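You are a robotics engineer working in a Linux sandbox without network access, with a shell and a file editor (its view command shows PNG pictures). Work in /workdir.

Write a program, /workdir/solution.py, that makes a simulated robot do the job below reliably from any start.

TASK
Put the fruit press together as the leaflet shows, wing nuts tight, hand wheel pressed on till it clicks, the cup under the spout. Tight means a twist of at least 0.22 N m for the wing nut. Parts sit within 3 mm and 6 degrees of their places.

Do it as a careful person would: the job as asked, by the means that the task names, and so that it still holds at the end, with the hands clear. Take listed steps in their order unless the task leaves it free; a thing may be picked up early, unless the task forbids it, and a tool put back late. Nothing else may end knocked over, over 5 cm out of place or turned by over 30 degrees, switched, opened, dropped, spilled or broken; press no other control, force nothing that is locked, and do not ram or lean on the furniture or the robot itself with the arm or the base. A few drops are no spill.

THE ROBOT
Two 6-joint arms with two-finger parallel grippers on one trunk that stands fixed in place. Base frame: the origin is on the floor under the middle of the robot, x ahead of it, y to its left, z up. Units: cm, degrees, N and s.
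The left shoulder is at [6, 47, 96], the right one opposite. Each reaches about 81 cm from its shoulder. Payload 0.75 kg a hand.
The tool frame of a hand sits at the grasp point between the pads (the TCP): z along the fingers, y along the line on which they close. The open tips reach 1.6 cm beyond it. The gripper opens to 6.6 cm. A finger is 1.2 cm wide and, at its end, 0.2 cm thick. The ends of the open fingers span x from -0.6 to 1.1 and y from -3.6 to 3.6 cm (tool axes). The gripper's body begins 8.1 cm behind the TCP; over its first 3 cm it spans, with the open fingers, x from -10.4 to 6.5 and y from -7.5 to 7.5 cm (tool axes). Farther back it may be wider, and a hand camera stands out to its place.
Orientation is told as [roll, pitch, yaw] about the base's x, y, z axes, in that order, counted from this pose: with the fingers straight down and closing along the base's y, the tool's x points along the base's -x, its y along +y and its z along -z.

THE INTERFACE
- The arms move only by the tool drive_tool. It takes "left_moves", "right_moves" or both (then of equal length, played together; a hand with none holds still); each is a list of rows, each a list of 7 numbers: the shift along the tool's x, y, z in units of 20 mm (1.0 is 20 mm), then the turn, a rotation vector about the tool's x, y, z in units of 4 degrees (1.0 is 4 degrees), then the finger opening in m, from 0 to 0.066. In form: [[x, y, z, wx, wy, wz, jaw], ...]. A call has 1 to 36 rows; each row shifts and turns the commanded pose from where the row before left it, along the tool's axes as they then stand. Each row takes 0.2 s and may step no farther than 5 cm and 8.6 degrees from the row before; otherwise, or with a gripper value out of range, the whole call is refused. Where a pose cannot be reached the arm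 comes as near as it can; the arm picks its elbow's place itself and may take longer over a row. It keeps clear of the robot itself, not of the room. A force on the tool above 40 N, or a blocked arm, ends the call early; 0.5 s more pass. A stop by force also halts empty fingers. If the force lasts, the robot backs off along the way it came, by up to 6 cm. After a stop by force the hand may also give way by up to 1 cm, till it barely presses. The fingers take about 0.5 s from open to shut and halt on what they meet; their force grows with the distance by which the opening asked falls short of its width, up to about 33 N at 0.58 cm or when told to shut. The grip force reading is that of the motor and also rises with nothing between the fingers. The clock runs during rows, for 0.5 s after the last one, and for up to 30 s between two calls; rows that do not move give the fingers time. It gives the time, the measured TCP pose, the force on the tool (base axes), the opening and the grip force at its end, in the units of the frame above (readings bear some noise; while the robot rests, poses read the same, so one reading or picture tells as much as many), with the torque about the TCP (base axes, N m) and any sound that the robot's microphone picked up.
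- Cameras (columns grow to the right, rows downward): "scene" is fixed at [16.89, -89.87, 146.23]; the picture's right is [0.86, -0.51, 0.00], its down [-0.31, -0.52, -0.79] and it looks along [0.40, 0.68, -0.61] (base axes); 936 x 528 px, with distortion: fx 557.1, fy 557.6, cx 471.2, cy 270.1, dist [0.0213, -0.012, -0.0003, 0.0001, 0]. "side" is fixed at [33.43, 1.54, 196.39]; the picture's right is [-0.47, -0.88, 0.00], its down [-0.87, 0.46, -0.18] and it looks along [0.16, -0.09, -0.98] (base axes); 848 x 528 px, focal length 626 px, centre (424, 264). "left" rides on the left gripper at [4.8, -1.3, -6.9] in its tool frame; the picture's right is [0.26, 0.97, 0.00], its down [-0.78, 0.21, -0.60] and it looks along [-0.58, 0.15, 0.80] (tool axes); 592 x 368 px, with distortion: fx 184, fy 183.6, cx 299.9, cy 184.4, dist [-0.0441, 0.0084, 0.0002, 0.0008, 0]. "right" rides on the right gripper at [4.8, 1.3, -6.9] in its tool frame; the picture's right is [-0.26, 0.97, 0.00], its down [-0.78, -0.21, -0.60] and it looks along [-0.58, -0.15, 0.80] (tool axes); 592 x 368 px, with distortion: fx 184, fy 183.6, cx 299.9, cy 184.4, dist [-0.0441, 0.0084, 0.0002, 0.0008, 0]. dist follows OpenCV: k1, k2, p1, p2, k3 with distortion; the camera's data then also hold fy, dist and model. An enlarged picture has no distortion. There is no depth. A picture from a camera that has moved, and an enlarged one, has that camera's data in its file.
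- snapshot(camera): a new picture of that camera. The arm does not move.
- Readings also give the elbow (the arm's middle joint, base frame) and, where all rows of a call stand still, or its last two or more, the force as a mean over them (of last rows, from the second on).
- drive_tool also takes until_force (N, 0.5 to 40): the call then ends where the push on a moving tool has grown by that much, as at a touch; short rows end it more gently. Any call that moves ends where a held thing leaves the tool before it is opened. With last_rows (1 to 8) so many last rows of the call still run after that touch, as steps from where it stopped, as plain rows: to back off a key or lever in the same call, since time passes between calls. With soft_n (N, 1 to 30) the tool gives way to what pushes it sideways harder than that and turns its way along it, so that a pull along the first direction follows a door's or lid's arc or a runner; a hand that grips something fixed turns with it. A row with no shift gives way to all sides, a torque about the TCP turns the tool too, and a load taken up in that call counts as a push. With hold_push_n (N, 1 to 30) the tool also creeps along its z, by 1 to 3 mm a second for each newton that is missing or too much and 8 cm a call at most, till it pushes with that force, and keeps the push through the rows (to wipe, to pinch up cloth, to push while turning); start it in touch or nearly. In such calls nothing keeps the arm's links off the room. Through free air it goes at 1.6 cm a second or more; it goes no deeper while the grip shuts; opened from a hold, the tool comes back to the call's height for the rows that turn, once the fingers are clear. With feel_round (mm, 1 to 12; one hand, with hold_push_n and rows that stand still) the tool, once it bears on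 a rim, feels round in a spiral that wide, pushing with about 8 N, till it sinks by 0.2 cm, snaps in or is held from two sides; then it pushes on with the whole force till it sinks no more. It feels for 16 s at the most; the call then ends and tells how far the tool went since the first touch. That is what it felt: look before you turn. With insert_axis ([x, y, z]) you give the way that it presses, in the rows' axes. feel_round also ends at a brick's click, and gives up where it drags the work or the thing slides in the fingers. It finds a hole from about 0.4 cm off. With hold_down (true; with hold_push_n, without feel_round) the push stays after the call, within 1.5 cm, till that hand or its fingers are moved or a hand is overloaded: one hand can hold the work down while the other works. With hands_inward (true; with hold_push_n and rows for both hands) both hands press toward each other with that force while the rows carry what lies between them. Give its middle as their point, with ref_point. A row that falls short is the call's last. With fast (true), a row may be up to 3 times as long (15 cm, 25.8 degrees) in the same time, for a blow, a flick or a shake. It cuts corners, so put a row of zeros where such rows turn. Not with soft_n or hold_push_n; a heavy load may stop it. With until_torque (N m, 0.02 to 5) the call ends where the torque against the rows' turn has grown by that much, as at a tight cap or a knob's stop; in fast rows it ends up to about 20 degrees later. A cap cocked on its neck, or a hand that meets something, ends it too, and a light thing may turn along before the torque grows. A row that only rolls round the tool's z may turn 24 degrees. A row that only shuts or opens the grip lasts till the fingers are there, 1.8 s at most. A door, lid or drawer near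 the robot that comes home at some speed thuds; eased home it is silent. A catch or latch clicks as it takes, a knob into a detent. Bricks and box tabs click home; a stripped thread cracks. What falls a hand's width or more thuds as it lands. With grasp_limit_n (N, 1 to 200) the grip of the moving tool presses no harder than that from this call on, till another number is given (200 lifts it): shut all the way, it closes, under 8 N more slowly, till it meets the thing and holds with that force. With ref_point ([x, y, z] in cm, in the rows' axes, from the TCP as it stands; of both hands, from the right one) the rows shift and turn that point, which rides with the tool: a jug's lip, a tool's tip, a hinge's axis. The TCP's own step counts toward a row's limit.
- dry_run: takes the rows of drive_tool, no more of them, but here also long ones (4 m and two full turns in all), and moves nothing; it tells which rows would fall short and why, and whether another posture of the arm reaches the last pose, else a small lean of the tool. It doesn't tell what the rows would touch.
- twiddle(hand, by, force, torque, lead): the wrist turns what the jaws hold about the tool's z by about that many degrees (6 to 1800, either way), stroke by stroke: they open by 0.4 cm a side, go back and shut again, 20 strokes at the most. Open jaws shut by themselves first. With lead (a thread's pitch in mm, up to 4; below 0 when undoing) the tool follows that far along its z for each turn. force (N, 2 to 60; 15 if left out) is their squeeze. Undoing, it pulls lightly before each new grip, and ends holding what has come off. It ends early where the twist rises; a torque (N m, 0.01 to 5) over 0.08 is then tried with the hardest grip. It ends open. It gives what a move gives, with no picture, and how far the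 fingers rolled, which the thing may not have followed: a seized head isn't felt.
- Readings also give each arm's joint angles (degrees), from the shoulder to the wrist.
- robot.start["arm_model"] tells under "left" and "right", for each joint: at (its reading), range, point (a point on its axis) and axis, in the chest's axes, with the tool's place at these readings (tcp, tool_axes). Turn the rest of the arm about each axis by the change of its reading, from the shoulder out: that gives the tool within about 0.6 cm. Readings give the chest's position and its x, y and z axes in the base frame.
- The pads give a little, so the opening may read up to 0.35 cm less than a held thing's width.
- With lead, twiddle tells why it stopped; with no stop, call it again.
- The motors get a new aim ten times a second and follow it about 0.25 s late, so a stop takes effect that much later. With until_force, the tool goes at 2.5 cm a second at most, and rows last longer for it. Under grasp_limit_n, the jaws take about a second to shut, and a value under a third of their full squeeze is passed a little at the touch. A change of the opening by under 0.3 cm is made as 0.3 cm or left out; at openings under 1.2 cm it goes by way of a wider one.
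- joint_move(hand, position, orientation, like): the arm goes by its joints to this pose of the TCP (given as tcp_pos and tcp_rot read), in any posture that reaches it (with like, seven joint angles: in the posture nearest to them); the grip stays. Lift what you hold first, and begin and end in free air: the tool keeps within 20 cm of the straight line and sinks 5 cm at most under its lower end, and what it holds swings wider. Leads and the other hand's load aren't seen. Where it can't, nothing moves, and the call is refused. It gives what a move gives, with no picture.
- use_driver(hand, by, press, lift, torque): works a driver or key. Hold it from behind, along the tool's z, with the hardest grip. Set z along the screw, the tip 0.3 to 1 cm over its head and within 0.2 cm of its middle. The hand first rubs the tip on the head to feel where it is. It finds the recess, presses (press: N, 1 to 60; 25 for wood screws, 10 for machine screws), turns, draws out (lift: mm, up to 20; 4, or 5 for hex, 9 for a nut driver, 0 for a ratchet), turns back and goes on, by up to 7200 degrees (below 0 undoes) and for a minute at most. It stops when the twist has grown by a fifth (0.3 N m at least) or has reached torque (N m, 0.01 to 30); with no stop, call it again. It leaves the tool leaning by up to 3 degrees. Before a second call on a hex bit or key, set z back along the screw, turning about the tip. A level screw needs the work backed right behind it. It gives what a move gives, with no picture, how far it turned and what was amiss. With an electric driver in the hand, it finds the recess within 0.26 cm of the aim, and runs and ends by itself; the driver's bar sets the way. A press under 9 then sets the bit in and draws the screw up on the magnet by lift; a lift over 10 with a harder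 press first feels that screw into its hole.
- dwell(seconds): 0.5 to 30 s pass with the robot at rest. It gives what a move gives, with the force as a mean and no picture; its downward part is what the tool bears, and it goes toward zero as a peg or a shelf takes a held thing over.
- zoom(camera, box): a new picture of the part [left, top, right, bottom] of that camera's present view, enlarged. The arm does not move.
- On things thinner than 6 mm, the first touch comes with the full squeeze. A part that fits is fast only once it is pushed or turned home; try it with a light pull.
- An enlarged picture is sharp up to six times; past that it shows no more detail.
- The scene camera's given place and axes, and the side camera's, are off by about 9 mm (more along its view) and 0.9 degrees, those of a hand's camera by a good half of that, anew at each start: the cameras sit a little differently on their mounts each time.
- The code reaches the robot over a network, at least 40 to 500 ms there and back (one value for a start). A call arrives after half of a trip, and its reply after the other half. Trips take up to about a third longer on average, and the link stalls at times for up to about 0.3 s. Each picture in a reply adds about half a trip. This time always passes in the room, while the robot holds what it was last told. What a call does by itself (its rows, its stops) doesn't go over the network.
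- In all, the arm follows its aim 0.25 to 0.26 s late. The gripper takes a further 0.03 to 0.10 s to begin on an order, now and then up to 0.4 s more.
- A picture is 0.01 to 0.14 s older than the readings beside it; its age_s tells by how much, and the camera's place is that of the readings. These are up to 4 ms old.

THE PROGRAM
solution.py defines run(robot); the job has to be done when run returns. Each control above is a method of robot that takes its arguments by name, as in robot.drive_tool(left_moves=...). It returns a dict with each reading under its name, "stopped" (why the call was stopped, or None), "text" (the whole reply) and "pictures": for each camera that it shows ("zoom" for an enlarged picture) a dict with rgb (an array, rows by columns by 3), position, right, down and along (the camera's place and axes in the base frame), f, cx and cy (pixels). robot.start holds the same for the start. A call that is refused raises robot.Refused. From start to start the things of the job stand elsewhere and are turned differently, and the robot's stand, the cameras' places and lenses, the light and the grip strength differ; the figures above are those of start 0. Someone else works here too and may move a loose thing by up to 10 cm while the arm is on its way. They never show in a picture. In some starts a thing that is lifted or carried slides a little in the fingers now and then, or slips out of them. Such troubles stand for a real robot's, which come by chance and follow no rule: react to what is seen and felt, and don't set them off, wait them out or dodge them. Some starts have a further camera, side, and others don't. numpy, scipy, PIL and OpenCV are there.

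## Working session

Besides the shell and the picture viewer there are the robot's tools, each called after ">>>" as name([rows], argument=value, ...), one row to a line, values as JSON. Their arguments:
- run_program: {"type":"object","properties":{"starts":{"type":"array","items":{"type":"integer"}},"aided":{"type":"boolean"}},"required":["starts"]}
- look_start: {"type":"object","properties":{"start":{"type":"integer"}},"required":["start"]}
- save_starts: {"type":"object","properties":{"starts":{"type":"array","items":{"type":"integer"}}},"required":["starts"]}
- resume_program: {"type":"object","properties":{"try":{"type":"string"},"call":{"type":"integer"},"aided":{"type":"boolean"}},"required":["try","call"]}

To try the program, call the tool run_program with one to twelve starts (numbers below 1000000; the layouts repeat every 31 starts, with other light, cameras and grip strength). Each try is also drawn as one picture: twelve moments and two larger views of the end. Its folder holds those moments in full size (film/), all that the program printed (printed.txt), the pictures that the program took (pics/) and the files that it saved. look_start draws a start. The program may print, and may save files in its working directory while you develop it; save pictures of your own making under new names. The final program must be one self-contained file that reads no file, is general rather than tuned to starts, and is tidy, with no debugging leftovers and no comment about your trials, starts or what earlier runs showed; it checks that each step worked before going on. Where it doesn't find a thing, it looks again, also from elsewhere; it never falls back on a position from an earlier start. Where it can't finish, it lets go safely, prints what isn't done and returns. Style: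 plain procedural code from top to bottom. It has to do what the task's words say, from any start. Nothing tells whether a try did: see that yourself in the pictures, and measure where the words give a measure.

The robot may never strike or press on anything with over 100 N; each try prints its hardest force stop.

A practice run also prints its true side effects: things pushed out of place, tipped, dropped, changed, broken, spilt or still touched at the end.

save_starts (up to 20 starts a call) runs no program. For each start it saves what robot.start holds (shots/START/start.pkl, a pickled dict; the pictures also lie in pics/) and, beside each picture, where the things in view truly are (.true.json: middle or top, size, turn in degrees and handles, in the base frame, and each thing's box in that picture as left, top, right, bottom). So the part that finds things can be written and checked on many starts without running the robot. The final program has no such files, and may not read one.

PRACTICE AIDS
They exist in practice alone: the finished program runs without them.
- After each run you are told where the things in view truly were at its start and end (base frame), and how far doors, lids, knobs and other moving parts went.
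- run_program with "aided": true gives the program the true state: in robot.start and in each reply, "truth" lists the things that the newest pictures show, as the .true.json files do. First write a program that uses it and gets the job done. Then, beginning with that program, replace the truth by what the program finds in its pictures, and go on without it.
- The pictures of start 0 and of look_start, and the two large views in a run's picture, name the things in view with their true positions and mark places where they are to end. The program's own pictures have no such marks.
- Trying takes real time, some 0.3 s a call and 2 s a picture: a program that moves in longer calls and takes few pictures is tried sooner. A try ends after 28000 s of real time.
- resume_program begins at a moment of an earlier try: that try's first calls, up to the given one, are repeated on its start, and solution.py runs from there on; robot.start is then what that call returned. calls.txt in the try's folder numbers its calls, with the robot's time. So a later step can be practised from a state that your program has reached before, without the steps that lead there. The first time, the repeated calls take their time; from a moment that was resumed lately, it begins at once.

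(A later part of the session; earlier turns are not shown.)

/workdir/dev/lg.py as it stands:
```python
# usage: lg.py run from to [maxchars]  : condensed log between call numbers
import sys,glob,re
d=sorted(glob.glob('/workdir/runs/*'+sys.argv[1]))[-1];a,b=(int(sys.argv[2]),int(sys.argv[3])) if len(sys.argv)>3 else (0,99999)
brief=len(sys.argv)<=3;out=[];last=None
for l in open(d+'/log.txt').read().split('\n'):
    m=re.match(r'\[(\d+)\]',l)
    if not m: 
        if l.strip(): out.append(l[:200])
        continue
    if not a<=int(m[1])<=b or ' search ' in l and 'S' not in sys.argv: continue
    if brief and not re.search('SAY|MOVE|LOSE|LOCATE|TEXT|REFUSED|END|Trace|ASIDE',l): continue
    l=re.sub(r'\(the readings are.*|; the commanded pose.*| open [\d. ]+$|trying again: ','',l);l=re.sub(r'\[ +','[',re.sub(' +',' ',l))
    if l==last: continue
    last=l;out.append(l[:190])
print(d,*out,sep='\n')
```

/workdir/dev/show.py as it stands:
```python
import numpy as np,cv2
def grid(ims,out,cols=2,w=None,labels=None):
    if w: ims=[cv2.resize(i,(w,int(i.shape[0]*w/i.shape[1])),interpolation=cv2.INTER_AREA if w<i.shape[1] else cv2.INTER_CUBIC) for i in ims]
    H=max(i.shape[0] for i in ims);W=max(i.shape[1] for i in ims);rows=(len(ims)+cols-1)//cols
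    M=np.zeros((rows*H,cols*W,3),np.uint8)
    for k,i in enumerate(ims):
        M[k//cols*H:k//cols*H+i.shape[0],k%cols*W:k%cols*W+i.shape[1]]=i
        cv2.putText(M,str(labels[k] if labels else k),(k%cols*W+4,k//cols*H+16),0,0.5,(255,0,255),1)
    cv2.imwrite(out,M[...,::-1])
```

```bash
cd /workdir/dev; python lg.py 064_start1021 0 100 S | head -90
```

```text
/workdir/runs/064_start1021
[24] misfit left base 350 q0.37 s0.9 [0.01 -0.08 0.01 0.1 -0.01 -0.02]
[24] search leaflet 10 73.8,-18.6,74.0 4 s1.29|73.4,-13.5,74.0 3 s0.65 6.3s
[24] search rack 10 49.0,19.6,74.0 -92 s0.93|49.5,-42.8,74.0 -87 s0.92 6.5s
[25] search rack 1 48.9,19.3,74.0 -92 s0.92|49.1,24.5,74.0 -92 s0.73 0.5s
[25] misfit left rack 350 q0.46 s2.7 [-0.19 0.11 0.06 -0.05 -0.04 0.18]
[25] search rack 10 49.2,-42.7,74.0 -87 s0.95|49.6,-47.8,74.0 -87 s0.68 7.1s
[27] search rack 2 49.3,-42.5,74.0 94 s0.62|48.6,-34.6,74.0 -87 s0.47 0.9s
[27] misfit left rack 350 q0.44 s1.1 [0.07 -0. 0.01 -0.01 -0. 0.07]
[27] misfit left rack 350 q0.46 s1.0 [0.07 -0. -0.03 0.03 -0.03 0.07]
[27] search yoke 10 63.9,10.4,74.0 -94 s1.11|64.3,15.3,74.0 -96 s0.55 7.0s
[29] search yoke 2 63.8,10.2,74.0 -94 s1.01|64.1,6.6,74.0 86 s0.65 0.9s
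[29] misfit side yoke 350 q0.25 s0.8 [-0.03 -0.09 -0. -0.04 0.01 -0.01]
[29] misfit scene yoke 199 q0.10 s0.6 [-0.03 0.01 -0.04 -0. 0.06 0.01]
[29] misfit side yoke 350 q0.22 s1.4 [-0.06 0.18 0. 0.02 -0.01 -0.02]
[29] search wheel 10 31.4,-20.3,74.0 -145 s1.22|32.2,-14.5,74.0 -146 s0.33 3.0s
[31] search wheel 2 31.5,-20.3,74.0 -55 s1.75|34.9,-18.3,74.0 -44 s0.30 0.5s
[31] misfit left wheel 212 q0.46 s0.7 [-0.02 0.01 -0.01 0.02 -0.01 -0.01]
[31] search hoop 10 63.6,-37.3,74.0 -95 s1.47 2.8s
[34] search hoop 3 63.3,-37.4,74.0 -11 s1.34 0.9s
[34] search strainer 10 35.8,29.9,74.0 -88 s1.71|81.0,62.4,74.0 94 s0.43 2.7s
[35] search strainer 1 35.9,29.8,74.0 -123 s1.47|32.4,30.6,74.0 28 s0.29 0.3s
[35] misfit right strainer 185 q0.44 s1.7 [-0.03 -0. 0.07 0.04 0.02 -1.14]
[35] search cup 10 40.8,-1.2,74.0 113 s1.38 2.9s
[36] search cup 1 40.7,-1.2,74.0 114 s1.54|45.9,-0.2,74.0 49 s0.37 0.3s
[36] misfit scene cup 33 q0.34 s0.1 [0. 0. -0. -0. -0. -0.]
[36] misfit right cup 344 q0.43 s0.9 [0.01 -0.01 0. 0.01 -0. -0.07]
[36] search nut 10 49.9,-62.9,74.8 -121 s0.64|34.2,17.6,74.8 109 s0.55 2.6s
[39] search nut 3 50.0,-62.8,74.8 -118 s1.04|48.6,-56.5,74.8 67 s0.29 0.7s
[39] search nut 10 34.3,17.6,74.8 110 s0.55|50.3,-17.0,74.8 -109 s0.54 3.0s
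[40] search nut 1 33.7,18.0,74.8 80 s0.37 0.3s
[41] search nut 1 50.9,-15.4,74.8 -84 s0.56|51.6,-21.6,74.8 112 s0.33 0.3s
[41] misfit scene nut 102 q0.22 s2.9 [1.13 -0.08 0. 0. -0. 14.44]
[45] search nut 2 27.7,-21.2,74.8 144 s0.47|32.8,-20.5,74.8 75 s0.42 0.5s
[45] misfit scene nut 97 q0.25 s0.7 [0.17 0.12 0. 0. 0. 4.13]
[45] misfit right nut 93 q0.36 s2.3 [0.08 -0.98 0. -0.2 0.01 7.18]
[45] search sleeve 10 57.5,42.6,74.0 -48 s1.29|35.9,-44.3,74.0 76 s1.29 2.6s
[48] search sleeve 3 57.4,42.6,74.0 40 s1.34|53.2,37.1,74.0 82 s0.19 0.7s
[48] search sleeve 10 35.9,-44.3,74.0 46 s1.26|78.5,-38.4,74.0 -20 s0.49 2.6s
[50] search sleeve 2 35.9,-44.2,74.0 36 s1.05|38.1,-40.9,74.0 84 s0.22 0.4s
[53] search nut 1 63.6,15.7,74.8 -99 s0.21|68.0,21.9,74.8 -143 s0.18 0.3s
[56] search nut 1 61.6,5.2,74.8 179 s0.31|67.6,6.5,74.8 -10 s0.20 0.3s
[59] search nut 1 53.2,-17.4,74.8 -43 s0.34|57.7,-13.4,74.8 -29 s0.28 0.2s
[62] search nut 1 41.4,-43.4,74.8 177 s0.26|39.7,-45.2,74.8 -89 s0.25 0.3s
[65] search nut 1 54.1,-22.2,74.8 -147 s0.44|52.5,-18.3,74.8 -172 s0.43 0.3s
[68] search nut 3 54.2,-22.1,74.8 -141 s0.55|50.6,-22.1,74.8 -141 s0.42 0.6s
[68] misfit scene nut 128 q0.26 s1.5 [0.11 -0.27 0. -0. -0. 11.49]
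[68] misfit right nut 116 q0.23 s1.7 [0.02 0.93 0. 0.36 0.02 -0.96]
[68] misfit side nut 106 q0.27 s2.1 [-0.33 0.92 -0. -0. -0. -3.36]
[69] search nut 1 52.7,-18.7,74.8 -180 s0.46|50.0,-22.3,74.8 63 s0.35 0.1s
[69] misfit right nut 94 q0.28 s0.3 [0.07 0.06 -0.05 -0.04 -0.07 0.14]
[72] search nut 3 54.3,-22.1,74.8 -140 s0.54|49.4,-21.1,74.8 -110 s0.44 0.7s
[72] misfit scene nut 127 q0.24 s2.0 [0.69 0.62 0. 0. -0. -7.92]
[72] misfit right nut 116 q0.25 s1.7 [0.11 0.94 0.2 0.59 -0.05 1.28]
[72] misfit side nut 105 q0.28 s2.1 [-0.06 0.98 -0. -0. -0. 0.06]
[75] search nut 1 48.6,-2.6,74.8 -60 s0.36|52.3,-1.1,74.8 94 s0.26 0.3s
[76] search nut 1 48.4,-2.3,74.8 -52 s0.47|46.1,-7.3,74.8 115 s0.33 0.1s
[76] misfit left nut 118 q0.20 s0.7 [0.01 -0.36 0.09 -0.18 -0.03 -1.58]
[79] search nut 1 56.1,-39.8,74.8 -4 s0.45|47.3,-54.9,74.8 11 s0.32 0.3s
[82] search nut 3 58.5,-42.8,74.8 168 s0.34|56.2,-37.9,74.8 -37 s0.32 0.6s
[82] misfit right nut 58 q0.24 s2.1 [0.33 1.13 0.35 0.82 -0.27 -0.88]
[82] misfit left nut 47 q0.34 s3.3 [-1.05 0.86 -1.93 1.4 0.71 -2.68]
[82] misfit side nut 93 q0.37 s4.1 [1.89 -0.41 0.01 0. -0.01 -5.1 ]
[85] search nut 1 53.4,30.7,74.8 -89 s0.25|61.0,44.4,74.8 -77 s0.18 0.2s
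[85] PEER LOCATE nut False [58.51 -42.75 74.84]
[85] base [50.76 -10.1 73.98] 0 
[85] leaflet [73.75 -18.55 74. ] 4 
[85] rack [48.67 19.52 74. ] -92 
[85] stave [49.05 29.93 74.8 ] -92 
[85] stave [48.87 24.74 74.8 ] -92 
[85] stave [48.68 19.54 74.8 ] -92 
[85] stave [48.5 14.34 74.8 ] -92 
[85] stave [48.32 9.15 74.8 ] -92 
[85] rack [49.15 -42.57 74.01] 93 
[85] stave [49.6 -52.91 74.8 ] 94 
[85] stave [49.28 -47.72 74.8 ] 94 
[85] stave [48.97 -42.53 74.81] 94 
[85] stave [48.65 -37.34 74.81] 94 
[85] stave [48.33 -32.15 74.82] 94 
[85] yoke [64.11 10.04 74. ] -94 
[85] wheel [31.51 -20.39 73.99] -55 
[85] hoop [63.29 -37.34 73.98] -8 
[85] strainer [35.79 29.78 74.04] -125 
[85] cup [40.71 -1.21 74. ] 114 
[85] nut [50.08 -62.8 74.85] -117 
[85] sleeve [57.34 42.55 73.99] 40 
[85] sleeve [35.92 -44.18 74.01] 35 
[85] lost ['nut']
[85] == CHECKPOINT 1 survey real 460 cpu 78 mem 370
[87] MOVE strainer left 50 cost 5.4 [35.79 29.78] direct askew [0. 0.1] gc 1.1
```

```bash
cd /workdir/dev; ls ../runs/065_start1021/bad | head -30; python -c "
import cv2,glob
from show import grid
fs=sorted(glob.glob('../runs/065_start1021/bad/2[89]_*yoke*'))+sorted(glob.glob('../runs/064_start1021/bad/2[89]_*yoke*'))+sorted(glob.glob('../runs/065_start1021/pics/02[89]*.png'))+sorted(glob.glob('../runs/065_start1021/pics/04[01]*.png'))
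print(fs)
grid([cv2.imread(f)[...,::-1] for f in fs],'/workdir/pics/tmp.jpg',cols=3,w=600,labels=[f[-40:] for f in fs])
"
```

```text
10_right_yoke.jpg
112_scene_yoke.jpg
113_left_yoke.jpg
114_side_yoke.jpg
12_right_yoke.jpg
145_right_nut.jpg
14_right_cup.jpg
14_right_yoke.jpg
179_scene_stave.jpg
17_left_rack.jpg
17_left_yoke.jpg
180_side_stave.jpg
183_left_stave.jpg
184_left_stave.jpg
185_side_stave.jpg
188_left_stave.jpg
189_left_stave.jpg
190_side_stave.jpg
194_left_stave.jpg
199_side_stave.jpg
19_left_base.jpg
19_left_rack.jpg
19_left_wheel.jpg
19_left_yoke.jpg
202_scene_stave.jpg
203_right_stave.jpg
204_side_stave.jpg
205_left_stave.jpg
212_right_stave.jpg
216_left_stave.jpg
['../runs/065_start1021/bad/29_side_yoke.jpg', '../runs/064_start1021/bad/29_side_yoke.jpg', '../runs/065_start1021/pics/029_zoom.png', '../runs/065_start1021/pics/040_zoom.png', '../runs/065_start1021/pics/041_zoom.png']
```

View /workdir/pics/tmp.jpg

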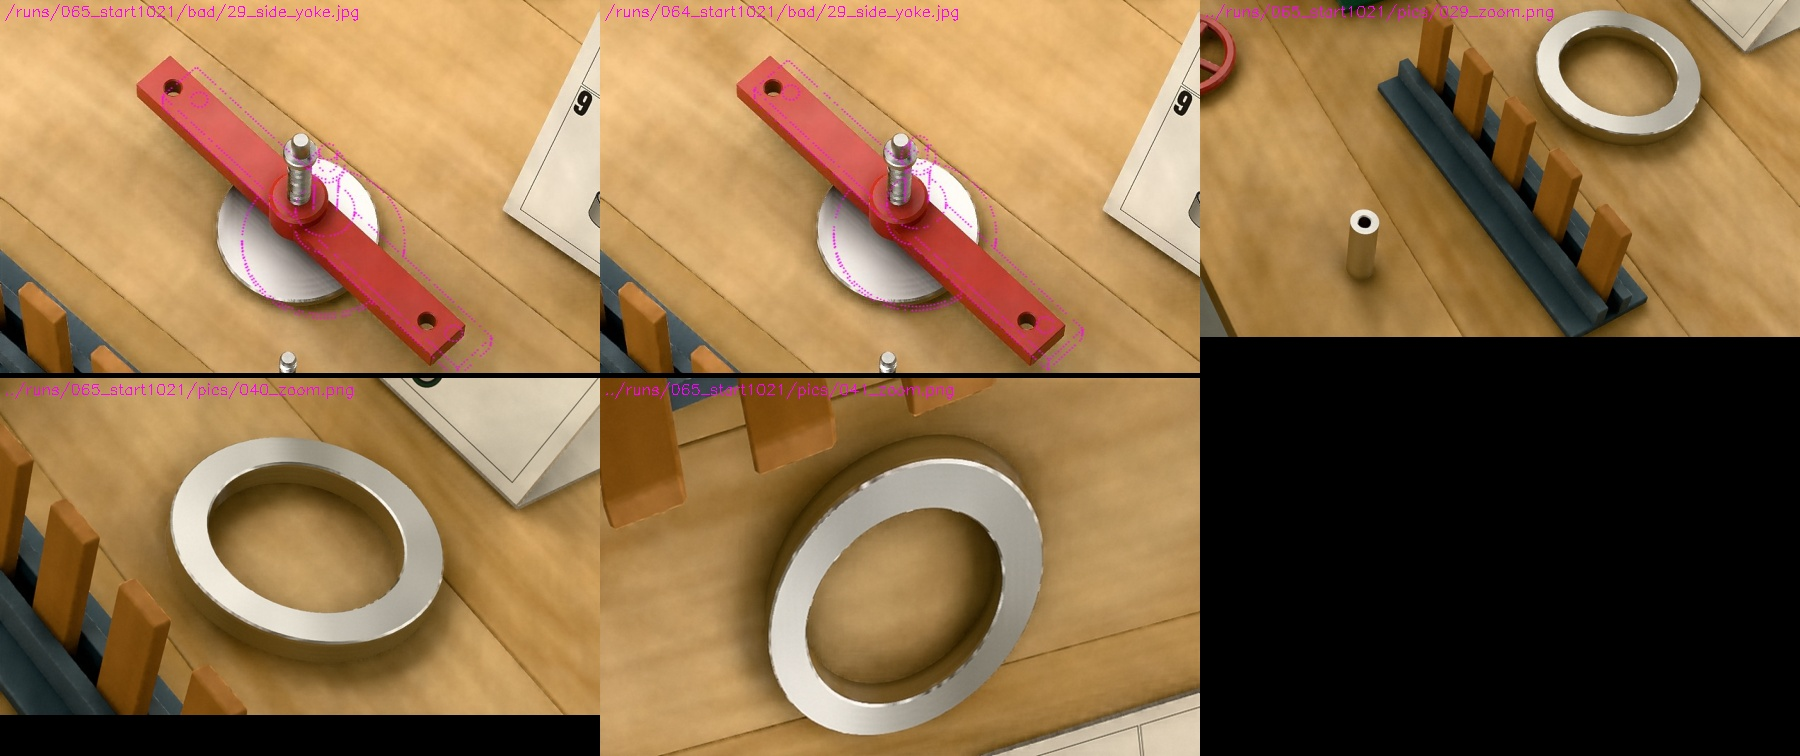

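```bash
cd /workdir/dev; python lg.py 065_start1012 0 9999 S | tail -50; cat pm.py; ls ../runs/065_start1012/pics | tail -30; ls ../runs/065_start1012/rec
```

```text
[41] misfit left sleeve 121 q0.44 s0.4 [0. -0. 0.01 -0. 0. -0.01]
[41] misfit left sleeve 121 q0.49 s0.5 [0.01 0. 0. 0.01 -0. 0.01]
[41] misfit right sleeve 67 q0.45 s0.1 [-0. 0. 0. 0. -0. -0.01]
[41] search sleeve 10 54.9,-22.8,74.0 71 s0.92|73.4,2.9,74.0 -32 s0.47 3.0s
[43] search sleeve 2 54.9,-22.6,74.0 51 s1.44|50.4,-23.1,74.0 55 s0.39 0.5s
[43] misfit left sleeve 64 q0.24 s0.2 [0. 0. -0. 0. -0. 0.01]
[43] misfit left sleeve 66 q0.29 s0.3 [0.01 0. -0. 0. 0. 0.03]
[43] misfit left sleeve 57 q0.17 s0.1 [-0. -0. -0. 0. -0. -0.01]
[43] misfit left sleeve 55 q0.26 s0.1 [-0. -0. 0. -0. -0. -0.01]
[43] base [50.49 -9.75 73.97] 0 
[43] leaflet [69.9 -2.46 74. ] -8 
[43] rack [47.93 24.01 73.98] 88 
[43] stave [47.58 13.72 74.81] 88 
[43] stave [47.79 18.92 74.81] 88 
[43] stave [48. 24.11 74.81] 88 
[43] stave [48.21 29.31 74.81] 88 
[43] stave [48.42 34.5 74.81] 88 
[43] rack [45.4 -38.52 73.99] -93 
[43] stave [45.9 -28.05 74.8 ] -93 
[43] stave [45.61 -33.24 74.8 ] -93 
[43] stave [45.32 -38.43 74.8 ] -93 
[43] stave [45.03 -43.62 74.8 ] -93 
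[43] stave [44.74 -48.81 74.8 ] -93 
[43] yoke [60.29 9.65 74. ] -86 
[43] wheel [32.68 -35.33 73.99] -168 
[43] hoop [71.67 -37.47 74.02] -151 
[43] strainer [33.91 29.67 74.04] 88 
[43] cup [32.66 -0.4 73.99] 143 
[43] nut [35.1 -19.94 74.84] 109 
[43] nut [31.51 7.12 74.84] -87 
[43] sleeve [45.04 -1.24 73.99] 70 
[43] sleeve [54.91 -22.7 74.04] 50 
[43] lost []
[43] == CHECKPOINT 1 survey real 328 cpu 70 mem 333
[43] MOVE flip hoop 25.79 124.0
[53] held 1.86 [-0.08 0.01 -0.04 0.04 0.03 -0.05]
[59] seat look True right doubt [-0.16 0.2 -0.02] err[-0.19 -0.28 0.2 ] tilt 121/58
[67] LOSE hoop [65.38 -43.53 80.61]
[73] misfit scene rack 298 q0.16 s0.5 [0. 0. 0.01 0.01 -0.01 -0. ]
[73] misfit side rack 350 q0.17 s0.3 [-0. 0. -0. 0.01 0. 0. ]
[73] inspect rack [-5.71 -29.15 0.01] lean 0.0 
[75] inspect stave [-6.21 -34.39 0.78] lean 0.1 err[0.08 -0.09 -0.02] tilt 0/0
[78] search hoop 3 56.1,-49.4,74.0 -2 s0.80|56.3,-49.3,75.5 55 s0.69 0.7s
[80] search hoop 2 56.4,-49.1,74.0 34 s0.89 0.5s
[80] search hoop 2 56.2,-50.2,75.5 -19 s0.77|57.2,-46.7,75.5 28 s0.34 0.4s
[80] misfit side hoop 350 q0.22 s0.7 [-0.22 -0.07 0.01 -0.02 0. 2.23]
[80] LOCATE hoop True [56.56 -49.02 74.01]
[80] MOVE state hoop [56.57 -49.02 74.76] lean 0 truth[55.8 -48. 78.7] est[56.57 -49.02 74.76] err[0.33 -1.33 -3.93] tilt 140/0
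[80] MOVE done
[80] END real 429 cpu 80
# montage of an unaided run's pictures:  pm.py run lo hi [kinds] [cols] [w]
import sys,glob,re,json,cv2,numpy as np
from show import grid
run=glob.glob('/workdir/runs/'+sys.argv[1]+'*')[-1];lo,hi=int(sys.argv[2]),int(sys.argv[3])
kinds=sys.argv[4].split(',') if len(sys.argv)>4 and sys.argv[4]!='all' else None
cols=int(sys.argv[5]) if len(sys.argv)>5 else 4;w=int(sys.argv[6]) if len(sys.argv)>6 else 400
F=sorted((int(re.match(r'\d+',f.split('/')[-1]).group()),f) for f in glob.glob(run+'/pics/*.png'))
F=[(n,f) for n,f in F if lo<=n<=hi and (not kinds or any(k in f.split('/')[-1] for k in kinds))]
ims=[]
for n,f in F:
    im=cv2.imread(f)[...,::-1]
    if len(sys.argv)>7:
        j=json.load(open(f[:-3]+'json'));p=np.array(eval(sys.argv[7]),float)-j['position']
        z=p@j['along'];u=j['cx']+j['f']*(p@j['right'])/z;v=j['cy']+j['f']*(p@j['down'])/z;r=j['f']*float(sys.argv[8])/z
        im=cv2.resize(cv2.getRectSubPix(np.ascontiguousarray(im),(int(2*r),int(2*r)),(u,v)),(w,w),interpolation=cv2.INTER_CUBIC)
    ims.append(im)
grid(ims,'/workdir/pics/m.jpg',cols,w,[n for n,f in F]);print(len(F))
060_zoom.json
060_zoom.png
063_zoom.json
063_zoom.png
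070_zoom.json
070_zoom.png
075_zoom.json
075_zoom.png
088_scene.json
088_scene.png
089_side.json
089_side.png
090_zoom.json
090_zoom.png
091_zoom.json
091_zoom.png
092_zoom.json
092_zoom.png
093_zoom.json
093_zoom.png
094_zoom.json
094_zoom.png
095_zoom.json
095_zoom.png
096_zoom.json
096_zoom.png
097_zoom.json
097_zoom.png
098_zoom.json
098_zoom.png
46_look.pkl
49_look.pkl
54_look.pkl
58_look.pkl
71_look.pkl
73_look.pkl
```

```bash
cd /workdir/dev; cat src/h_plan.py
```

```text
# ---------------------------------------------------------------- choosing grips and ways

PARK = np.array([0.0, -40, 110, 0, 70, 0])
NEUTRAL = np.array([0.0, 0, 90, 0, 0, 0])
REACHES = np.array([1.2, 1.2, 0.9, 0.4, 0.5, 0.2])
PAD_X_OFFSET = 0.38
TIGHT, ROOMY, LEAST_SPARE = 0.12, 1.8, 0.5
NO_WAY = Record(cost=np.inf)


def grips(point, width, tilts, azimuth=0.0, depth=0.8, cost=0.0, spare=1.4, floor=-9.0, frame=np.eye(4), up=np.zeros(3)):
    """Tool poses in a part's frame that close along its y (turned by azimuth), with the camera below or above.
    They may be meant for a part that lies with the direction up on top."""
    found, family = [], Record()
    for tilt in tilts:
        for side in (0, 180):
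            R = turns(2, azimuth) @ turns(1, 180 - tilt) @ turns(2, side)
            T = pose(R, point - R @ [PAD_X_OFFSET, 0, depth])
            short = floor - apply(T, [(-0.11, 0, 1.6), (0.85, 0, 1.6)])[:, 2].min()
            T = shifted(T, R[:, 2] * short / R[2, 2]) if short > 0 else T
            found.append(Record(T=frame @ T, width=width, opening=min(width + spare, 6.6), cost=cost + abs(tilt) / 45, up=up, family=family))
    return found


TILTS = (0, 12, 24, 33, 42, 50, 58, 66, 74, 82, 90)
ROUND = [at(yaw=a) for a in range(0, 360, 12)]
HALVES = [at(), at(yaw=180)]
STRAINER.alike, STRAINER.grips = ROUND, grips([0, 0, 2.25], 1.58, TILTS[:9], depth=0.9, spare=2)
HOOP.alike, HOOP.grips = ROUND, grips([0, 5.68, 0.7], 1.84, range(-56, 57, 8), depth=1.05, floor=0.35)
WHEEL.alike = [at(yaw=a) for a in range(0, 360, 90)]
WHEEL.grips = [g for a in range(0, 90, 10) for g in grips([0, 0, 1.9], 2.6, TILTS[:8], a, 1.0, spare=2)]
CUP.alike = ROUND
CUP.grips = grips([0, 0, 2.2], 5.2, TILTS[2:9], depth=0.9) + grips([0, 2.55, 3.3], 0.3, range(-66, 67, 6), depth=1.0, cost=7, spare=1.6)
SLEEVE.alike = ROUND + [at(z=SLEEVE_LENGTH) @ pose(turns(0, 180)) @ T for T in ROUND]
SLEEVE.grips = (grips([0, 0, 4.8], 2.0, TILTS, depth=0.7, spare=2) +
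                [g for a in (0, 4, 8) for g in grips([0, 0, 5.6], 2.0, range(30, 58, 3), a, 1.25, 4)] +
                grips([0, -1.8, 1.0], 2.0, range(0, 49, 8), 90, 1.0, 3, 2, floor=0.3, frame=inverse(SLEEVE.rests[1])))
YOKE.alike = HALVES
YOKE.grips = [g for a in range(0, 180, 15) for g in grips([0, 0, 7.8], 1.26, TILTS[4:], a, 0.7, spare=2.4) +
              grips([0, 0, 10.0], 0.94, TILTS[-2:], a, 0.9, 2, 2.4)]
STAVE.alike = HALVES + [at(z=STAVE_LENGTH) @ pose(turns(0, 180)) @ T for T in HALVES]
STAVE.grips = (grips([0, 0, 7.8], 1.0, TILTS, depth=0.6) + grips([-0.8, 0, 8.3], 1.0, TILTS[1:], depth=1.0, cost=1) +
               grips([0, 0, 8.0], 2.8, TILTS, 90, 0.9, 0.5, 1.2) + grips([0, 0, 8.5], 2.8, TILTS[2:], 90, 1.2, 1.2, 1.2) +
               grips([-1.05, 0, 8.4], 1.0, TILTS[3:], depth=1.2, cost=2.5) +
               [g for skew in (-18, 18) for g in grips([0, 0, 8.2], 2.88, TILTS[6:], 90 + skew, 1.0, 7, 1.2)] +
               grips([0, -3.4, 0.5], 2.8, range(0, 49, 8), 90, 1.3, 3, floor=0.25, frame=inverse(STAVE.rests[1])))
STRAINER.righting = grips([0, 0.1, 3.7], 0.2, range(-30, 31, 15), spare=2, frame=SIDEWAYS)
HOOP.righting = grips([0, 5.68, 0.7], 1.84, (-56, -48, -40, 40, 48, 56), depth=1.05, floor=0.35, frame=inverse(HOOP.rests[1]))
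WHEEL.righting = [g for a in range(15, 90, 15) for g in grips([0, 0, 1.9], 2.6, TILTS[3:8], a, 1.0, spare=2, frame=inverse(WHEEL.rests[1]))]
CUP.righting = [g for rest in CUP.rests[:2] for g in grips([0, 0, 2.2], 5.2, TILTS[2:9], depth=0.9, frame=inverse(rest))]
YOKE.righting = YOKE.grips
NUT.alike = HALVES
LEANS = (0, 10, -10, 20, -20, 28, -28, 35, -35, 40, -40, 45, -45, 50, -50)
NUT.square_grips = (grips([0, -0.55, 0.84], 3.6, LEANS, 90, 0, 0, 1.2, 0.25, inverse(FLAT), Y) +
                    grips([0, -0.2, 0.66], 3.6, LEANS, 90, 0, 0, 1.2, 0.25, inverse(PRONE), PRONE[2, :3]) +
                    [g for side in (1, -1) for g in grips([0, -0.55, 0.84], 3.6, LEANS, 90, 0, 0, 1, 0.78, inverse(FLAT @ at(yaw=8 * side)),
                                                          (FLAT @ at(yaw=20 * side))[2, :3])])
NUT.grips = NUT.square_grips + [g for skew, x, y in ((10, 0, -0.55), (20, 0, -0.55), (30, -0.4, -0.15), (40, -0.4, -0.15)) for side in (1, -1)
                                for g in grips([x * side, y, 0.84], 3.6, LEANS, 90 + skew * side, 0, 1 + skew / 9, 1.4, 0.25, inverse(FLAT), Y)]
NUT.grips += grips([0, 0.35, 0.84], 1.3, LEANS, 0, 0, 4, 1.8, 0.25, inverse(FLAT), Y)


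def spot(places, path, costs=0.0, **traits):
    """Where a part stands or is to stand: poses that will do, the shifts that lead out of there and any swings made there."""
    places = np.array(places)
    usual = dict(homes=places, rim=0.0, deep_enough=None, anchor=world.base, arms=world.arms, grips=None, company=[], daring=0.0, finish=None, swings=[])
    where = Record(places=places, path=np.array(path, float), costs=costs + np.zeros(len(places)), known={}, **{**usual, **traits})
    where.origin = place(where.anchor)
    return where


def slide_out(way):
    return [Z * 0.45 + way / 2, Z * 0.45 + way, Z * 2.5 + way * 1.15]


def way_up(kind, T):
    """Shifts that lift a part off the table: straight up, or first out from under the press."""
    press, outward = scenery(shapes_of([world.base])), unit((apply(T, kind.middle) - place(world.base)[:3, 3]) * [1, 1, 0])
    paths = [[Z * 1.2, Z * 3.2], slide_out(outward * 2.6), slide_out(outward * 4.5)]
    free = [clearance([(kind, shifted(T, path[-1] + Z * z)) for z in (0, 1, 2)], press, 0.3) > 0.2 for path in paths]
    return paths[np.argmax(free)]


def resting_spot(kind, T, company=(), daring=0.0):
    racks = [rack for rack in world.things if rack.kind is RACK and distance(RACK, apply(inverse(place(rack)), [apply(T, kind.middle) - Z * 4.3]))[0] < 0.7]
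    traits = dict(anchor=racks[0], rim=RACK_DEPTH, deep_enough=0.85) if racks and kind is STAVE else {}
    path = way_up(kind, T) if T[2, 3] < TABLE + 4 else [Z * 1.2, Z * 3.2]
    return spot([T @ S for S in kind.alike], path, company=list(company), daring=daring, **traits)


def landing(kind, T, company):
    """A place on the table to put a part. Where the fingers reach lower than the part does, it is let go a little above."""
    rises = np.repeat([0, 0.5, 1.2], len(kind.alike))
    homes = np.tile(T @ np.array(kind.alike), (3, 1, 1))
    return spot(pose(np.eye(3), np.outer(rises, Z)) @ homes, way_up(kind, T), 8 * rises, homes=homes, company=list(company), daring=0.3 * (kind is NUT))


def room():
    T = at(*place(world.base)[:2, 3], TABLE)
    return [(TABLE_TOP, T), (WALL, T), (TRUNK, np.eye(4))]


def strain(arm, q):
    """How awkward postures are; infinite for those that the arm can't take."""
    _, shoulder, elbow, roll, bend, twist = np.moveaxis(q - world.x[arm.error], -1, 0)
    cost = ((np.maximum(45 - elbow, 0) / 9) ** 2 + np.maximum(28 - np.abs(bend), 0) / 8 + (roll / 100) ** 2 +
            (twist / 130) ** 2 + np.maximum(bend - 105, 0) / 8 + np.maximum(shoulder - 65, 0) / 2)
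    return np.where((excess(arm, q) == 0) & (np.abs(bend) > 7), cost, np.inf)


def joints_for(arm, T, near=NEUTRAL):
    return backward(arm, shifted(T, -world.x[arm.stand]), near)


def tool_at(arm, q):
    return shifted(forward(arm, q), world.x[arm.stand])


def room_left(arm, q, opening, others, daring=0.0):
    """The clearance of the fingers, or that of the rest of the arm less what it needs on top."""
    shapes = arm_shapes(arm, q, opening)
    if abs(q[4]) > 70 and clearance(shapes[2:3], scenery(shapes[4:5]), 1.0) < 0.5:
        return -1.0
    least = clearance(shapes[:1], others, 1.0 - daring, -daring)
    spare = 0.5 + max(daring - 0.2, 0)
    return daring + (clearance(shapes[1:5], others, least + spare, -daring) - spare if least > -daring else least)


def reaches(where, arm, grip):
    """Tool poses, postures and their costs for each of the spot's poses."""
    key = arm, grip
    if key not in where.known:
        tools = where.places @ grip.T
        Q = joints_for(arm, tools)
        costs = where.costs + np.where(tools[:, 2, 3] + (tools[:, 2, :3] @ HAND_CORNERS.T).min(1) > TABLE - 1, strain(arm, Q), np.inf)
        out = Q
        for motion in [at(*where.path[-1]), *where.swings] if costs.min() < np.inf else []:
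            last, out = out, joints_for(arm, motion @ tools, out)
            costs = np.maximum(costs, where.costs + (np.maximum(45 - out[:, 2], 0) / 9) ** 2)
            costs[(excess(arm, out) > 0) | (np.abs(out - last).max(1) > 80) | (out[:, 4] * np.sign(Q[:, 4]) < LEAP)] = np.inf
        where.known[key] = tools, Q, costs
    return where.known[key]


def squeeze_cost(room):
    return 3 * (1 - room) ** 2 + 10 * max(0.45 - room, 0) if room > TIGHT else np.inf


def try_stance(thing, where, arm, grip, k):
    """What it costs the arm to have that grip on the thing in the spot's k-th pose, and how it gets away."""
    if 'others' not in where.known:
        where.known['others'] = scenery(shapes_of([t for t in world.things if t is not thing and not t.hand]) + room() + where.company)
    others, (tool, q, cost) = where.known['others'], [column[k] for column in reaches(where, arm, grip)]
    least = room_left(arm, q, grip.width, others, where.daring)
    for motion in [at(*shift) for shift in where.path] + where.swings:
        if least > TIGHT:
            least = min(least, room_left(arm, joints_for(arm, motion @ tool, q), grip.width, others, where.daring))
    if least <= TIGHT:
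        return NO_WAY
    stance = way_out(arm, q, grip, others, scenery([(thing.kind, where.places[k])]), least, where.daring)
    return Record(cost=cost + stance.cost, q=q, index=k, way=stance.way, opening=stance.opening, spot=where)


def stance_at(thing, where, arm, grip, limit=np.inf):
    """The best posture, at a cost under the limit, in which the arm has that grip on the thing at the spot."""
    costs, best = reaches(where, arm, grip)[2], NO_WAY
    for k in np.argsort(costs)[:72]:
        if costs[k] >= min(best.cost, limit) - 0.3:
            break
        key = arm, grip, k
        if key not in where.known:
            where.known[key] = try_stance(thing, where, arm, grip, k)
        if where.known[key].cost < min(best.cost - 0.2, limit):
            best = where.known[key]
    return best


def way_out(arm, q, grip, others, own, least=1.0, daring=0.0):
    """The best opening and way for the hand to draw back from its own part, past the others."""
    T = tool_at(arm, q)
    best = Record(cost=np.inf, way=-4.5 * T[:3, 2], opening=grip.width + LEAST_SPARE)
    for opening, extra in ((grip.opening, 0), (grip.width + LEAST_SPARE, 1.5)):
        most = min(least, room_left(arm, q, opening, others, daring)) if extra + squeeze_cost(least) < best.cost else 0
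        for way in (-T[:3, 2], unit(Z - T[:3, 2]), Z) if most > daring or extra else ():
            if extra + squeeze_cost(most) > best.cost - 0.3:
                break
            back = joints_for(arm, shifted(T, np.outer([0.7, 1.5, 3, 4.5], way)), q)
            tight = most if excess(arm, back).max() <= excess(arm, q) and np.abs(back - q).max() < 35 else 0
            for posture in back:
                if tight > TIGHT:
                    tight = min(tight, room_left(arm, posture, opening, others, daring) + 0.05, room_left(arm, posture, opening, own, daring) + 0.25)
            if extra + squeeze_cost(tight) < best.cost - 0.1:
                best = Record(cost=extra + squeeze_cost(tight), way=way * 4.5, opening=opening)
    return best


def mistrust(arm, grip):
    """The grip's cost, raised by failed moves with it or its like."""
    return grip.cost + sum(1.5 * (move.grip.family is grip.family) + 1.5 * (move.grip is grip) + (move.arm is arm) for move in world.failures)


def choices(thing, spots, limit=np.inf, count=1, arms=None):
    """The best few pairs of arm and grip that serve at all of the spots, best first."""
    every = spots[0].grips or thing.kind.grips
    suited = [grip for grip in every if (spots[-1].places[:, 2, :3] @ grip.up).max() > 0.98]
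    pairs = [([reaches(where, arm, grip)[2].min() for where in spots], arm, grip) for arm in arms or spots[0].arms for grip in suited or every]
    found = []
    for bounds, arm, grip in sorted(pairs, key=lambda pair: sum(pair[0]) + mistrust(*pair[1:])):
        cost, stances = sum(bounds) + mistrust(arm, grip), []
        if cost >= limit:
            break
        for where, bound in zip(spots, bounds):
            if cost < limit:
                stances.append(stance_at(thing, where, arm, grip, limit - cost + bound))
                cost += stances[-1].cost - bound
        if cost < limit:
            found.append(Record(cost=cost, thing=thing, arm=arm, grip=grip, put=stances[0], take=stances[-1]))
            found.sort(key=lambda move: move.cost)
            limit = found[count - 1].cost - 0.4 if len(found) >= count else limit
    return found[:count]


def best_move(thing, spots, limit=np.inf):
    """The move from the last of the spots to the first."""
    return (choices(thing, spots, limit) or [NO_WAY])[0]


def free_places(thing, wishes, company=()):
    """Empty places on the table for the thing, sorted by how well one of the moves in each list of wishes serves there."""
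    kind, press = thing.kind, place(world.base)[:3, 3]
    grid = np.array([(x, y, TABLE) for x in np.arange(press[0] - 21.5, press[0] + 16, 2) for y in np.arange(-44, 45, 2)])
    shapes = shapes_of([t for t in world.things if t is not thing and not t.hand]) + list(company)
    space = np.min([distance(m, apply(inverse(T), grid + Z * z)) for m, T in shapes for z in (0.3, 2.5, 6)], 0)
    space = np.minimum(space - min(np.abs(np.r_[kind.low[:2], kind.high[:2]])), grid[:, 0] - press[0] + 23)
    grid, space = grid[space > 1.1], space[space > 1.1]
    yaws = [0] if len(kind.alike) >= len(ROUND) else range(0, 360 if kind is NUT else 180, 20)
    places = np.vstack([pose(turns(2, np.full(len(grid), yaw)), grid) for yaw in yaws]) @ kind.rests[0]
    costs = np.tile(8 / space, len(yaws))
    for moves in wishes:
        tools = [places[:, None] @ np.array(kind.alike) @ move.grip.T for move in moves]
        costs = costs + np.min([move.cost + strain(move.arm, joints_for(move.arm, T)).min(1) for move, T in zip(moves, tools)], 0)
    others = scenery(shapes)
    while costs.min() < np.inf:
        T = places[costs.argmin()]
        costs[(norm(places[:, :3, 3] - T[:3, 3]) < 4.5) & (norm(places[:, :3, 0] - T[:3, 0]) < 0.4)] = np.inf
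        if clearance([(kind, T)], others, 1.1) > 1.0:
            yield landing(kind, T, company)


def onward_cost(thing, target, stop, limit):
    """What it costs to go on from the stop to the target. A nut that is let go there rolls onto either wing."""
    rolls = (20, -20) if thing.kind is NUT else (0,)
    sources = [resting_spot(thing.kind, stop.homes[0] @ at(yaw=a), stop.company, stop.daring) for a in rolls]
    direct = [best_move(thing, [target, source], limit).cost for source in sources]
    if min(direct) == np.inf:
        return np.inf
< truncated lines 259-265 >
...) + 1, arms=[arm])]
    for stop in islice(free_places(thing, [puts, takes], company), 12 if limit < np.inf else 60) if takes else []:
        later = onward_cost(thing, target, stop, limit - 6)
        first = best_move(thing, [stop, source], limit - 5 - later) if later < limit else NO_WAY
        if first is not NO_WAY:
            best = first
            best.cost = limit = first.cost + later + 4
        if limit < puts[0].cost + 9:
            break
    return best


def next_move(things, target, daring=0.0):
    """The move that takes one of the things to the target, or else to a place on the table from where one does."""
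    sources, best = [(thing, resting_spot(thing.kind, place(thing), daring=daring)) for thing in things], NO_WAY
    for thing, source in sources:
        best = min(best, best_move(thing, [target, source], best.cost), key=lambda move: move.cost)
    for count in (5, 40):
        if best is NO_WAY or count == 5 and best.cost > best_move(things[0], [target]).cost + 8:
            puts = choices(things[0], [target], count=count)
            for thing, source in sorted(sources, key=lambda s: best_move(s[0], s[1:]).cost)[:2] if puts else []:
                best = min(best, relay(thing, source, target, puts, best.cost), key=lambda move: move.cost)
    return best


def aside_move(thing, kept_free=()):
    """A move to a place on the table from where the part can be fetched when the press stands built round it."""
    target = thing.kind.seat()
    for count, daring in ((5, 0), (40, 0), (40, 0.25), (40, 0.5), (40, 0.75)):
        source, puts = resting_spot(thing.kind, place(thing), daring=daring), choices(thing, [target], count=count)
        move = relay(thing, source, target, puts, np.inf, [(BUILT, place(world.base)), *kept_free]) if puts else NO_WAY
        if move is not NO_WAY:
            break
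    return move


def righting_move(thing, target):
    """A move that sets an overturned part down tipped so far toward upright that it falls onto its foot when let go."""
    kind, source, best = thing.kind, resting_spot(thing.kind, place(thing), daring=0.25), NO_WAY
    yaw, tip, spin = [g.ravel() for g in np.meshgrid(range(0, 360, 20), (0, 15, 30, 40, 48, 56, 64), range(0, 360, 15))]
    tipped = dropped(kind, turns(2, yaw) @ turns(0, tip) @ turns(2, spin))
    takes = [move.grip for arm in world.arms for move in choices(thing, [spot(source.places, source.path, grips=kind.righting, daring=0.25)], count=12, arms=[arm])]
    for stop in islice(free_places(thing, [choices(thing, [target], count=5)]), 12) if takes else []:
        over = spot(shifted(tipped, stop.homes[0][:3, 3] + Z * 0.3), [Z * 1.5, Z * 3], (tip / 18) ** 2, grips=takes, finish=tip_over)
        best = min(best, best_move(thing, [over, source], best.cost), key=lambda move: move.cost)
    return best


def shoving_move(thing, point, shift):
    """The move by which the shut fingertips push the thing through the shift, in line with the point: from behind, or from within a ring."""
    T, ray = place(thing), point - np.outer(np.arange(-7, 14, 0.1), unit(shift))
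    close = distance(thing.kind, apply(inverse(T), ray)) < 0.8
    *within, behind = ray[:-1][close[:-1] & ~close[1:]]
    tips = [behind] + [tip - beyond * unit(shift) + Z * up for tip in within for beyond in (0.4, 0.9, 1.4) for up in (0.2, 0.5)]
    pokes = [g for tip in tips for a in range(0, 360, 6) for g in grips(tip, 0, TILTS, a, 1.5, spare=0, floor=TABLE + 0.3, frame=inverse(T))]
    return best_move(thing, [spot([T], np.outer([0.5, 1], shift + 0.7 * unit(shift)), grips=pokes, daring=0.2)])


def nudging_move(thing):
    """A move in which the fingertips push the thing along the table, to where there is more room to grasp it."""
    T, best = place(thing), NO_WAY
    others = scenery(shapes_of([t for t in world.things if t is not thing]))
    point = apply(T, thing.kind.middle) * [1, 1, 0] + Z * (TABLE + 0.5)
    for shift in np.array(ring(4.5, 0, 16)) if T[2, 3] < TABLE + 4 else []:
        rooms = [clearance([(thing.kind, shifted(T, shift * share))], others, 6) for share in (0.3, 0.6, 1)]
        later = min(best_move(thing, [resting_spot(thing.kind, shifted(T, shift))]).cost, 20) - rooms[-1] if min(rooms) > 0.3 else np.inf
        move = shoving_move(thing, point, shift) if later < best.cost else NO_WAY
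        if move.cost + later < best.cost:
            best, move.cost = move, move.cost + later
    return best


def within_grasp(thing, T, limit=np.inf):
    """Whether the fingers could get round the thing at that pose, with only the press in their way."""
    where = resting_spot(thing.kind, T, daring=0.5)
    where.known['others'] = scenery(shapes_of([world.base]) + room())
    return best_move(thing, [where], limit) is not NO_WAY


def raking_move(thing):
    """A move in which the foot of a stave sweeps the thing along the table, to where it can be grasped."""
    T, best = place(thing), NO_WAY
    others, own = scenery(shapes_of([t for t in world.things if t is not thing])), scenery(shapes_of([thing]))
    for yaw in range(0, 360, 15):
        behind = at(*apply(T, thing.kind.middle)[:2], TABLE, yaw) @ at(y=-thing.kind.radius - 1.3)
        shift = behind[:3, 1] * 7.5

        def slides(kind, start):
            return clearance([(kind, shifted(start, shift * share)) for share in (0, 0.3, 0.6, 1)], others, 0.5) > 0.3

        if slides(thing.kind, shifted(T, shift / 7)) and within_grasp(thing, shifted(T, shift * 0.8), 8):
            places = [behind @ pose(turns(0, -ahead) @ turns(1, aside)) @ S for ahead in (0, 15, 30, 45) for aside in range(-30, 31, 10) for S in HALVES]
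            places = [shifted(S, Z * (TABLE + 0.3 - apply(S, STAVE.skin)[:, 2].min())) for S in places]
            places = [S for S in places if slides(STAVE, S) and clearance([(STAVE, S)], own, 0.5) > 0.2]
            if places:
                target = spot(places, [Z * 1.5, Z * 3], np.array([6 * abs(S[2, 0]) for S in places]), swings=[at(*shift / 2), at(*shift)],
                              finish=partial(rake, thing, shift))
                later = min(best_move(thing, [resting_spot(thing.kind, shifted(T, shift * 0.7))]).cost, 20)
                for stave in loose(STAVE):
                    move = best_move(stave, [target, resting_spot(STAVE, place(stave))], best.cost - later)
                    if move is not NO_WAY:
                        best, move.cost = move, move.cost + later
    return best


def small_parts():
    return [thing for thing in world.things if thing.kind in (SLEEVE, NUT, WHEEL, CUP) and not thing.seated]


def rescuing_move(kind):
    """A move that takes a part which is needed later from where the growing press would shut it in."""
    for thing in small_parts() if kind in (STRAINER, STAVE) else []:
        if norm(gap(place(thing), place(world.base))[:2]) < 25:
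            later = best_move(thing, [resting_spot(thing.kind, place(thing), [(BUILT, place(world.base))])])
            if later.cost > 7 and later.cost >= best_move(thing, [resting_spot(thing.kind, place(thing))]).cost + 3:
                move = aside_move(thing) if within_grasp(thing, place(thing)) else raking_move(thing)
                if move is not NO_WAY:
                    return move
    return NO_WAY


def clearing_move(things, seat_for):
    """A move that takes away another part which leaves the things no room."""
    places = [place(things[0])[:3, 3], place(world.base)[:3, 3] * [1, 0, 1] - X * 16]
    for other in sorted(set(small_parts()) - set(things), key=lambda other: norm(place(other)[:3, 3] - places).min())[:5]:
        world.things.remove(other)
        wish = next_move(things, seat_for())
        world.things.append(other)
        if wish is not NO_WAY:
            move = aside_move(other, [(ELBOW_ROOM, at(*stance.spot.places[0][:2, 3], TABLE)) for stance in (wish.take, wish.put)])
            if move is not NO_WAY:
                return move
    return NO_WAY


def moving_shapes(arm, q):
    shapes = arm_shapes(arm, q, arm.opening)
    return shapes[:5] + ([(arm.held.kind, tool_at(arm, q) @ own_pose(arm.held))] if arm.held else [])


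def hindrances(arm):
    other = world.arms[arm is world.arms[0]]
    return scenery(shapes_of([t for t in world.things if t is not arm.held]) + room() +
                   arm_shapes(other, true_joints(other), other.opening))


def raised(arm, q, height):
    """The posture with the tool at least that high, drawn in as far as the arm's length calls for."""
    T = tool_at(arm, q)
    T[2, 3] = max(T[2, 3], height)
    wrist = T[:3, 3] - T[:3, 2] * HAND - arm.shoulder
    too_far = norm(wrist[:2]) - np.sqrt(max(58.5 ** 2 - wrist[2] ** 2, 100))
    T[:2, 3] -= unit(wrist[:2]) * max(too_far, 0)
    return np.clip(joints_for(arm, T, q), LOWEST + world.x[arm.error], HIGHEST + world.x[arm.error])


def open_air(arm, start, others):
    """The nearest posture well clear of everything that the tool can go to in a straight line."""
    T, least = tool_at(arm, start), clearance(moving_shapes(arm, start), others, ROOMY)
    inward = unit((arm.shoulder - T[:3, 3]) * [1, 1, 0])
    ways = [Z, -T[:3, 2], Z - T[:3, 2], 3 * Z + inward, Z + inward] + [apply(at(yaw=a), inward + Z / 2) for a in range(0, 360, 40)]
    best, cost = start, 12 * (ROOMY - least)
    for way in ways:
        q, worst = start, least
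        for length in np.arange(1.0, min(cost, 14)):
            last, q = q, joints_for(arm, shifted(T, unit(way) * length), q)
            room = clearance(moving_shapes(arm, q), others, ROOMY)
            worst = min(worst, room)
            if excess(arm, q) > excess(arm, last) or np.abs(q - last).max() > 25 or worst < min(least - 0.15, 0.5):
                break
            if length + 12 * (ROOMY - room) + 8 * (least - worst) < cost:
                best, cost = q, length + 12 * (ROOMY - room) + 8 * (least - worst)
    return best


def joint_path(a, b, steps):
    """Postures from a to b. Where the wrist passes through straight the forearm can't be steered, so it stops rolling."""
    shares = np.linspace(0, 1, steps + 1)
    path = a + np.outer(shares, b - a)
    if a[4] * b[4] < 0:
        free = np.cumsum(np.r_[0, 0.02 + np.clip(np.abs(path[1:, 4] + path[:-1, 4]) / 16 - 1, 0, 1)])
        lag = (shares - free / free[-1]) * (b[3] - a[3])
        path += np.outer(lag, [0, 0, 0, -1, 0, 1])
    return path


def route(arm, start, goal, others):
    """Postures that lead from start to goal clear of everything: straight, over the top, or found by trial."""
    ends = [(tool_at(arm, q)[:3, 3], clearance(moving_shapes(arm, q), others, 2.0)) for q in (start, goal)]
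    leeway = max(0.5, excess(arm, start), excess(arm, goal)) + 0.01

    def passable(a, b, margin):
        steps = 2 + int(np.abs(b - a) @ REACHES / 2.5)
        if min(abs(a[4]), abs(b[4])) < 10 and abs(b[3] - a[3]) > 30 + 2 * abs(b[4] - a[4]) or a[4] * b[4] < 0 and abs(b[4] - a[4]) < 20 < abs(b[3] - a[3]):
            return False
        for q in joint_path(a, b, steps)[1:][world.random.permutation(steps)]:
            tcp = tool_at(arm, q)[:3, 3]
            need = min([margin] + [least - 0.4 + 0.06 * margin * norm(tcp - p) for p, least in ends])
            if excess(arm, q) > leeway or clearance(moving_shapes(arm, q), others, margin) < need:
                return False
        return True

    for margin in (2.5, 1.5):
        for way in [[]] + [[raised(arm, start, z), raised(arm, goal, z)] for z in (88, 94, 100, 106, 112, 120)]:
            stops = [start] + way + [goal]
            if all(passable(a, b, margin) for a, b in zip(stops, stops[1:])):
                return [b for a, b in zip(stops, stops[1:]) if np.abs(b - a).max() > 0.01]
    trees = [[start]], [[goal]]
    for k in range(800):
        own, aim = trees[k % 2], (start + goal + PARK) / 3 + world.random.normal(size=6) * 35
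        path = min(own, key=lambda path: np.abs(path[-1] - aim) @ REACHES)
        q = path[-1] + (aim - path[-1]) * min(world.random.uniform(3, 25) / (np.abs(aim - path[-1]) @ REACHES), 1)
        if passable(path[-1], q, 1.5):
            own.append(path + [q])
            rest = min(trees[1 - k % 2], key=lambda path: np.abs(path[-1] - q) @ REACHES)
            if passable(q, rest[-1], 1.5):
                left, stops = (own[-1] + rest[::-1])[::-1 if k % 2 else 1], []
                while len(left) > 1:
                    left = left[next(i for i in range(len(left) - 1, 0, -1) if i == 1 or passable(left[0], left[i], 1.5)):]
                    stops.append(left[0])
                return stops
    raise Setback('there is no free way for the arm')


# ---------------------------------------------------------------- where the parts belong

def seat(home, alike, rim, path=None, askew=((0, 0, 0, 0, 0),), anchor=None, **traits):
    """The spot of a part whose home lies that far under a rim. Rows of askew hold a rise, a turn and their cost."""
    anchor = anchor or world.base
    home = place(anchor) @ home
    return spot([home @ pose(rot(row[1:4]), Z * row[0]) @ S for row in askew for S in alike], path or [Z * (rim + 0.6) / 2, Z * (rim + 0.6)],
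                np.repeat([row[4] for row in askew], len(alike)), homes=[home @ S for _ in askew for S in alike], rim=rim, anchor=anchor, **traits)


def strainer_seat():
    return seat(at(z=TRAY_FLOOR), ROUND, POCKET_TOP - TRAY_FLOOR)


def hoop_seat():
    return seat(at(z=HOOP_HOME), ROUND, TRAY_FLOOR + STAVE_LENGTH - HOOP_HOME)


def sleeve_seat(side=1):
    return seat(at(0, side * POST_Y, COLUMN_TOP), ROUND, POST_TOP - COLUMN_TOP)


def yoke_seat():
    return seat(at(z=YOKE_HOME, yaw=90), HALVES, POST_TOP - YOKE_HOME - BEAM_LOW)


def cup_seat():
    return seat(at(PAD_X, 0, PAD_TOP), ROUND, 0, slide_out(-X * 2.6))


def pocket_seat(k, company=()):
    """Where the hand lacks reach or room, the stave goes in only part of the way or leaning inward."""
    askew = [(up, -inward, y, yaw, cost + abs(y) + 1.7 * abs(yaw)) for y in (0, -3, 3) for yaw in (0, -3, 3)
             for up, inward, cost in ((0, 0, 0), (0, 4, 1), (0, -4, 2), (0.8, 0, 1.4), (0.8, 4, 2.4), (0.8, 8, 4.5), (1.05, 12, 7), (1.15, 15, 10),
                                      (1.25, 18, 14), (1.33, 21, 19))]
    return seat(pocket(k), HALVES, POCKET_TOP - TRAY_FLOOR, askew=askew, deep_enough=0.8,
                company=[(STAVE, place(world.base) @ pocket(j)) for j in company if j != k])


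def pocket(k):
    return at(yaw=18 + 36 * k) @ at(POCKET_RADIUS, 0, TRAY_FLOOR, 90)


def pocket_order():
    """Far pockets come first, in the order in which their staves hinder each other least."""
    stave = Record(kind=STAVE)

    @lru_cache(maxsize=None)
    def effort(k, neighbours):
        return min(best_move(stave, [pocket_seat(k, neighbours)], 32).cost, 60) ** 2

    def total(order):
        return sum(effort(k, frozenset(order[:i]) & {(k + 1) % 10, (k - 1) % 10}) for i, k in enumerate(order))

    return min(permutations((0, 9, 1, 8)), key=total) + (2, 7, 3, 6, 4, 5)
```

```bash
cd /workdir/dev; python pm.py 065_start1012 70 100 all 4 450; python - <<'E'
import cv2
im=cv2.imread('/workdir/runs/065_start1012/film.png');print(im.shape)
E
```

```text
13
(1000, 1280, 3)
```

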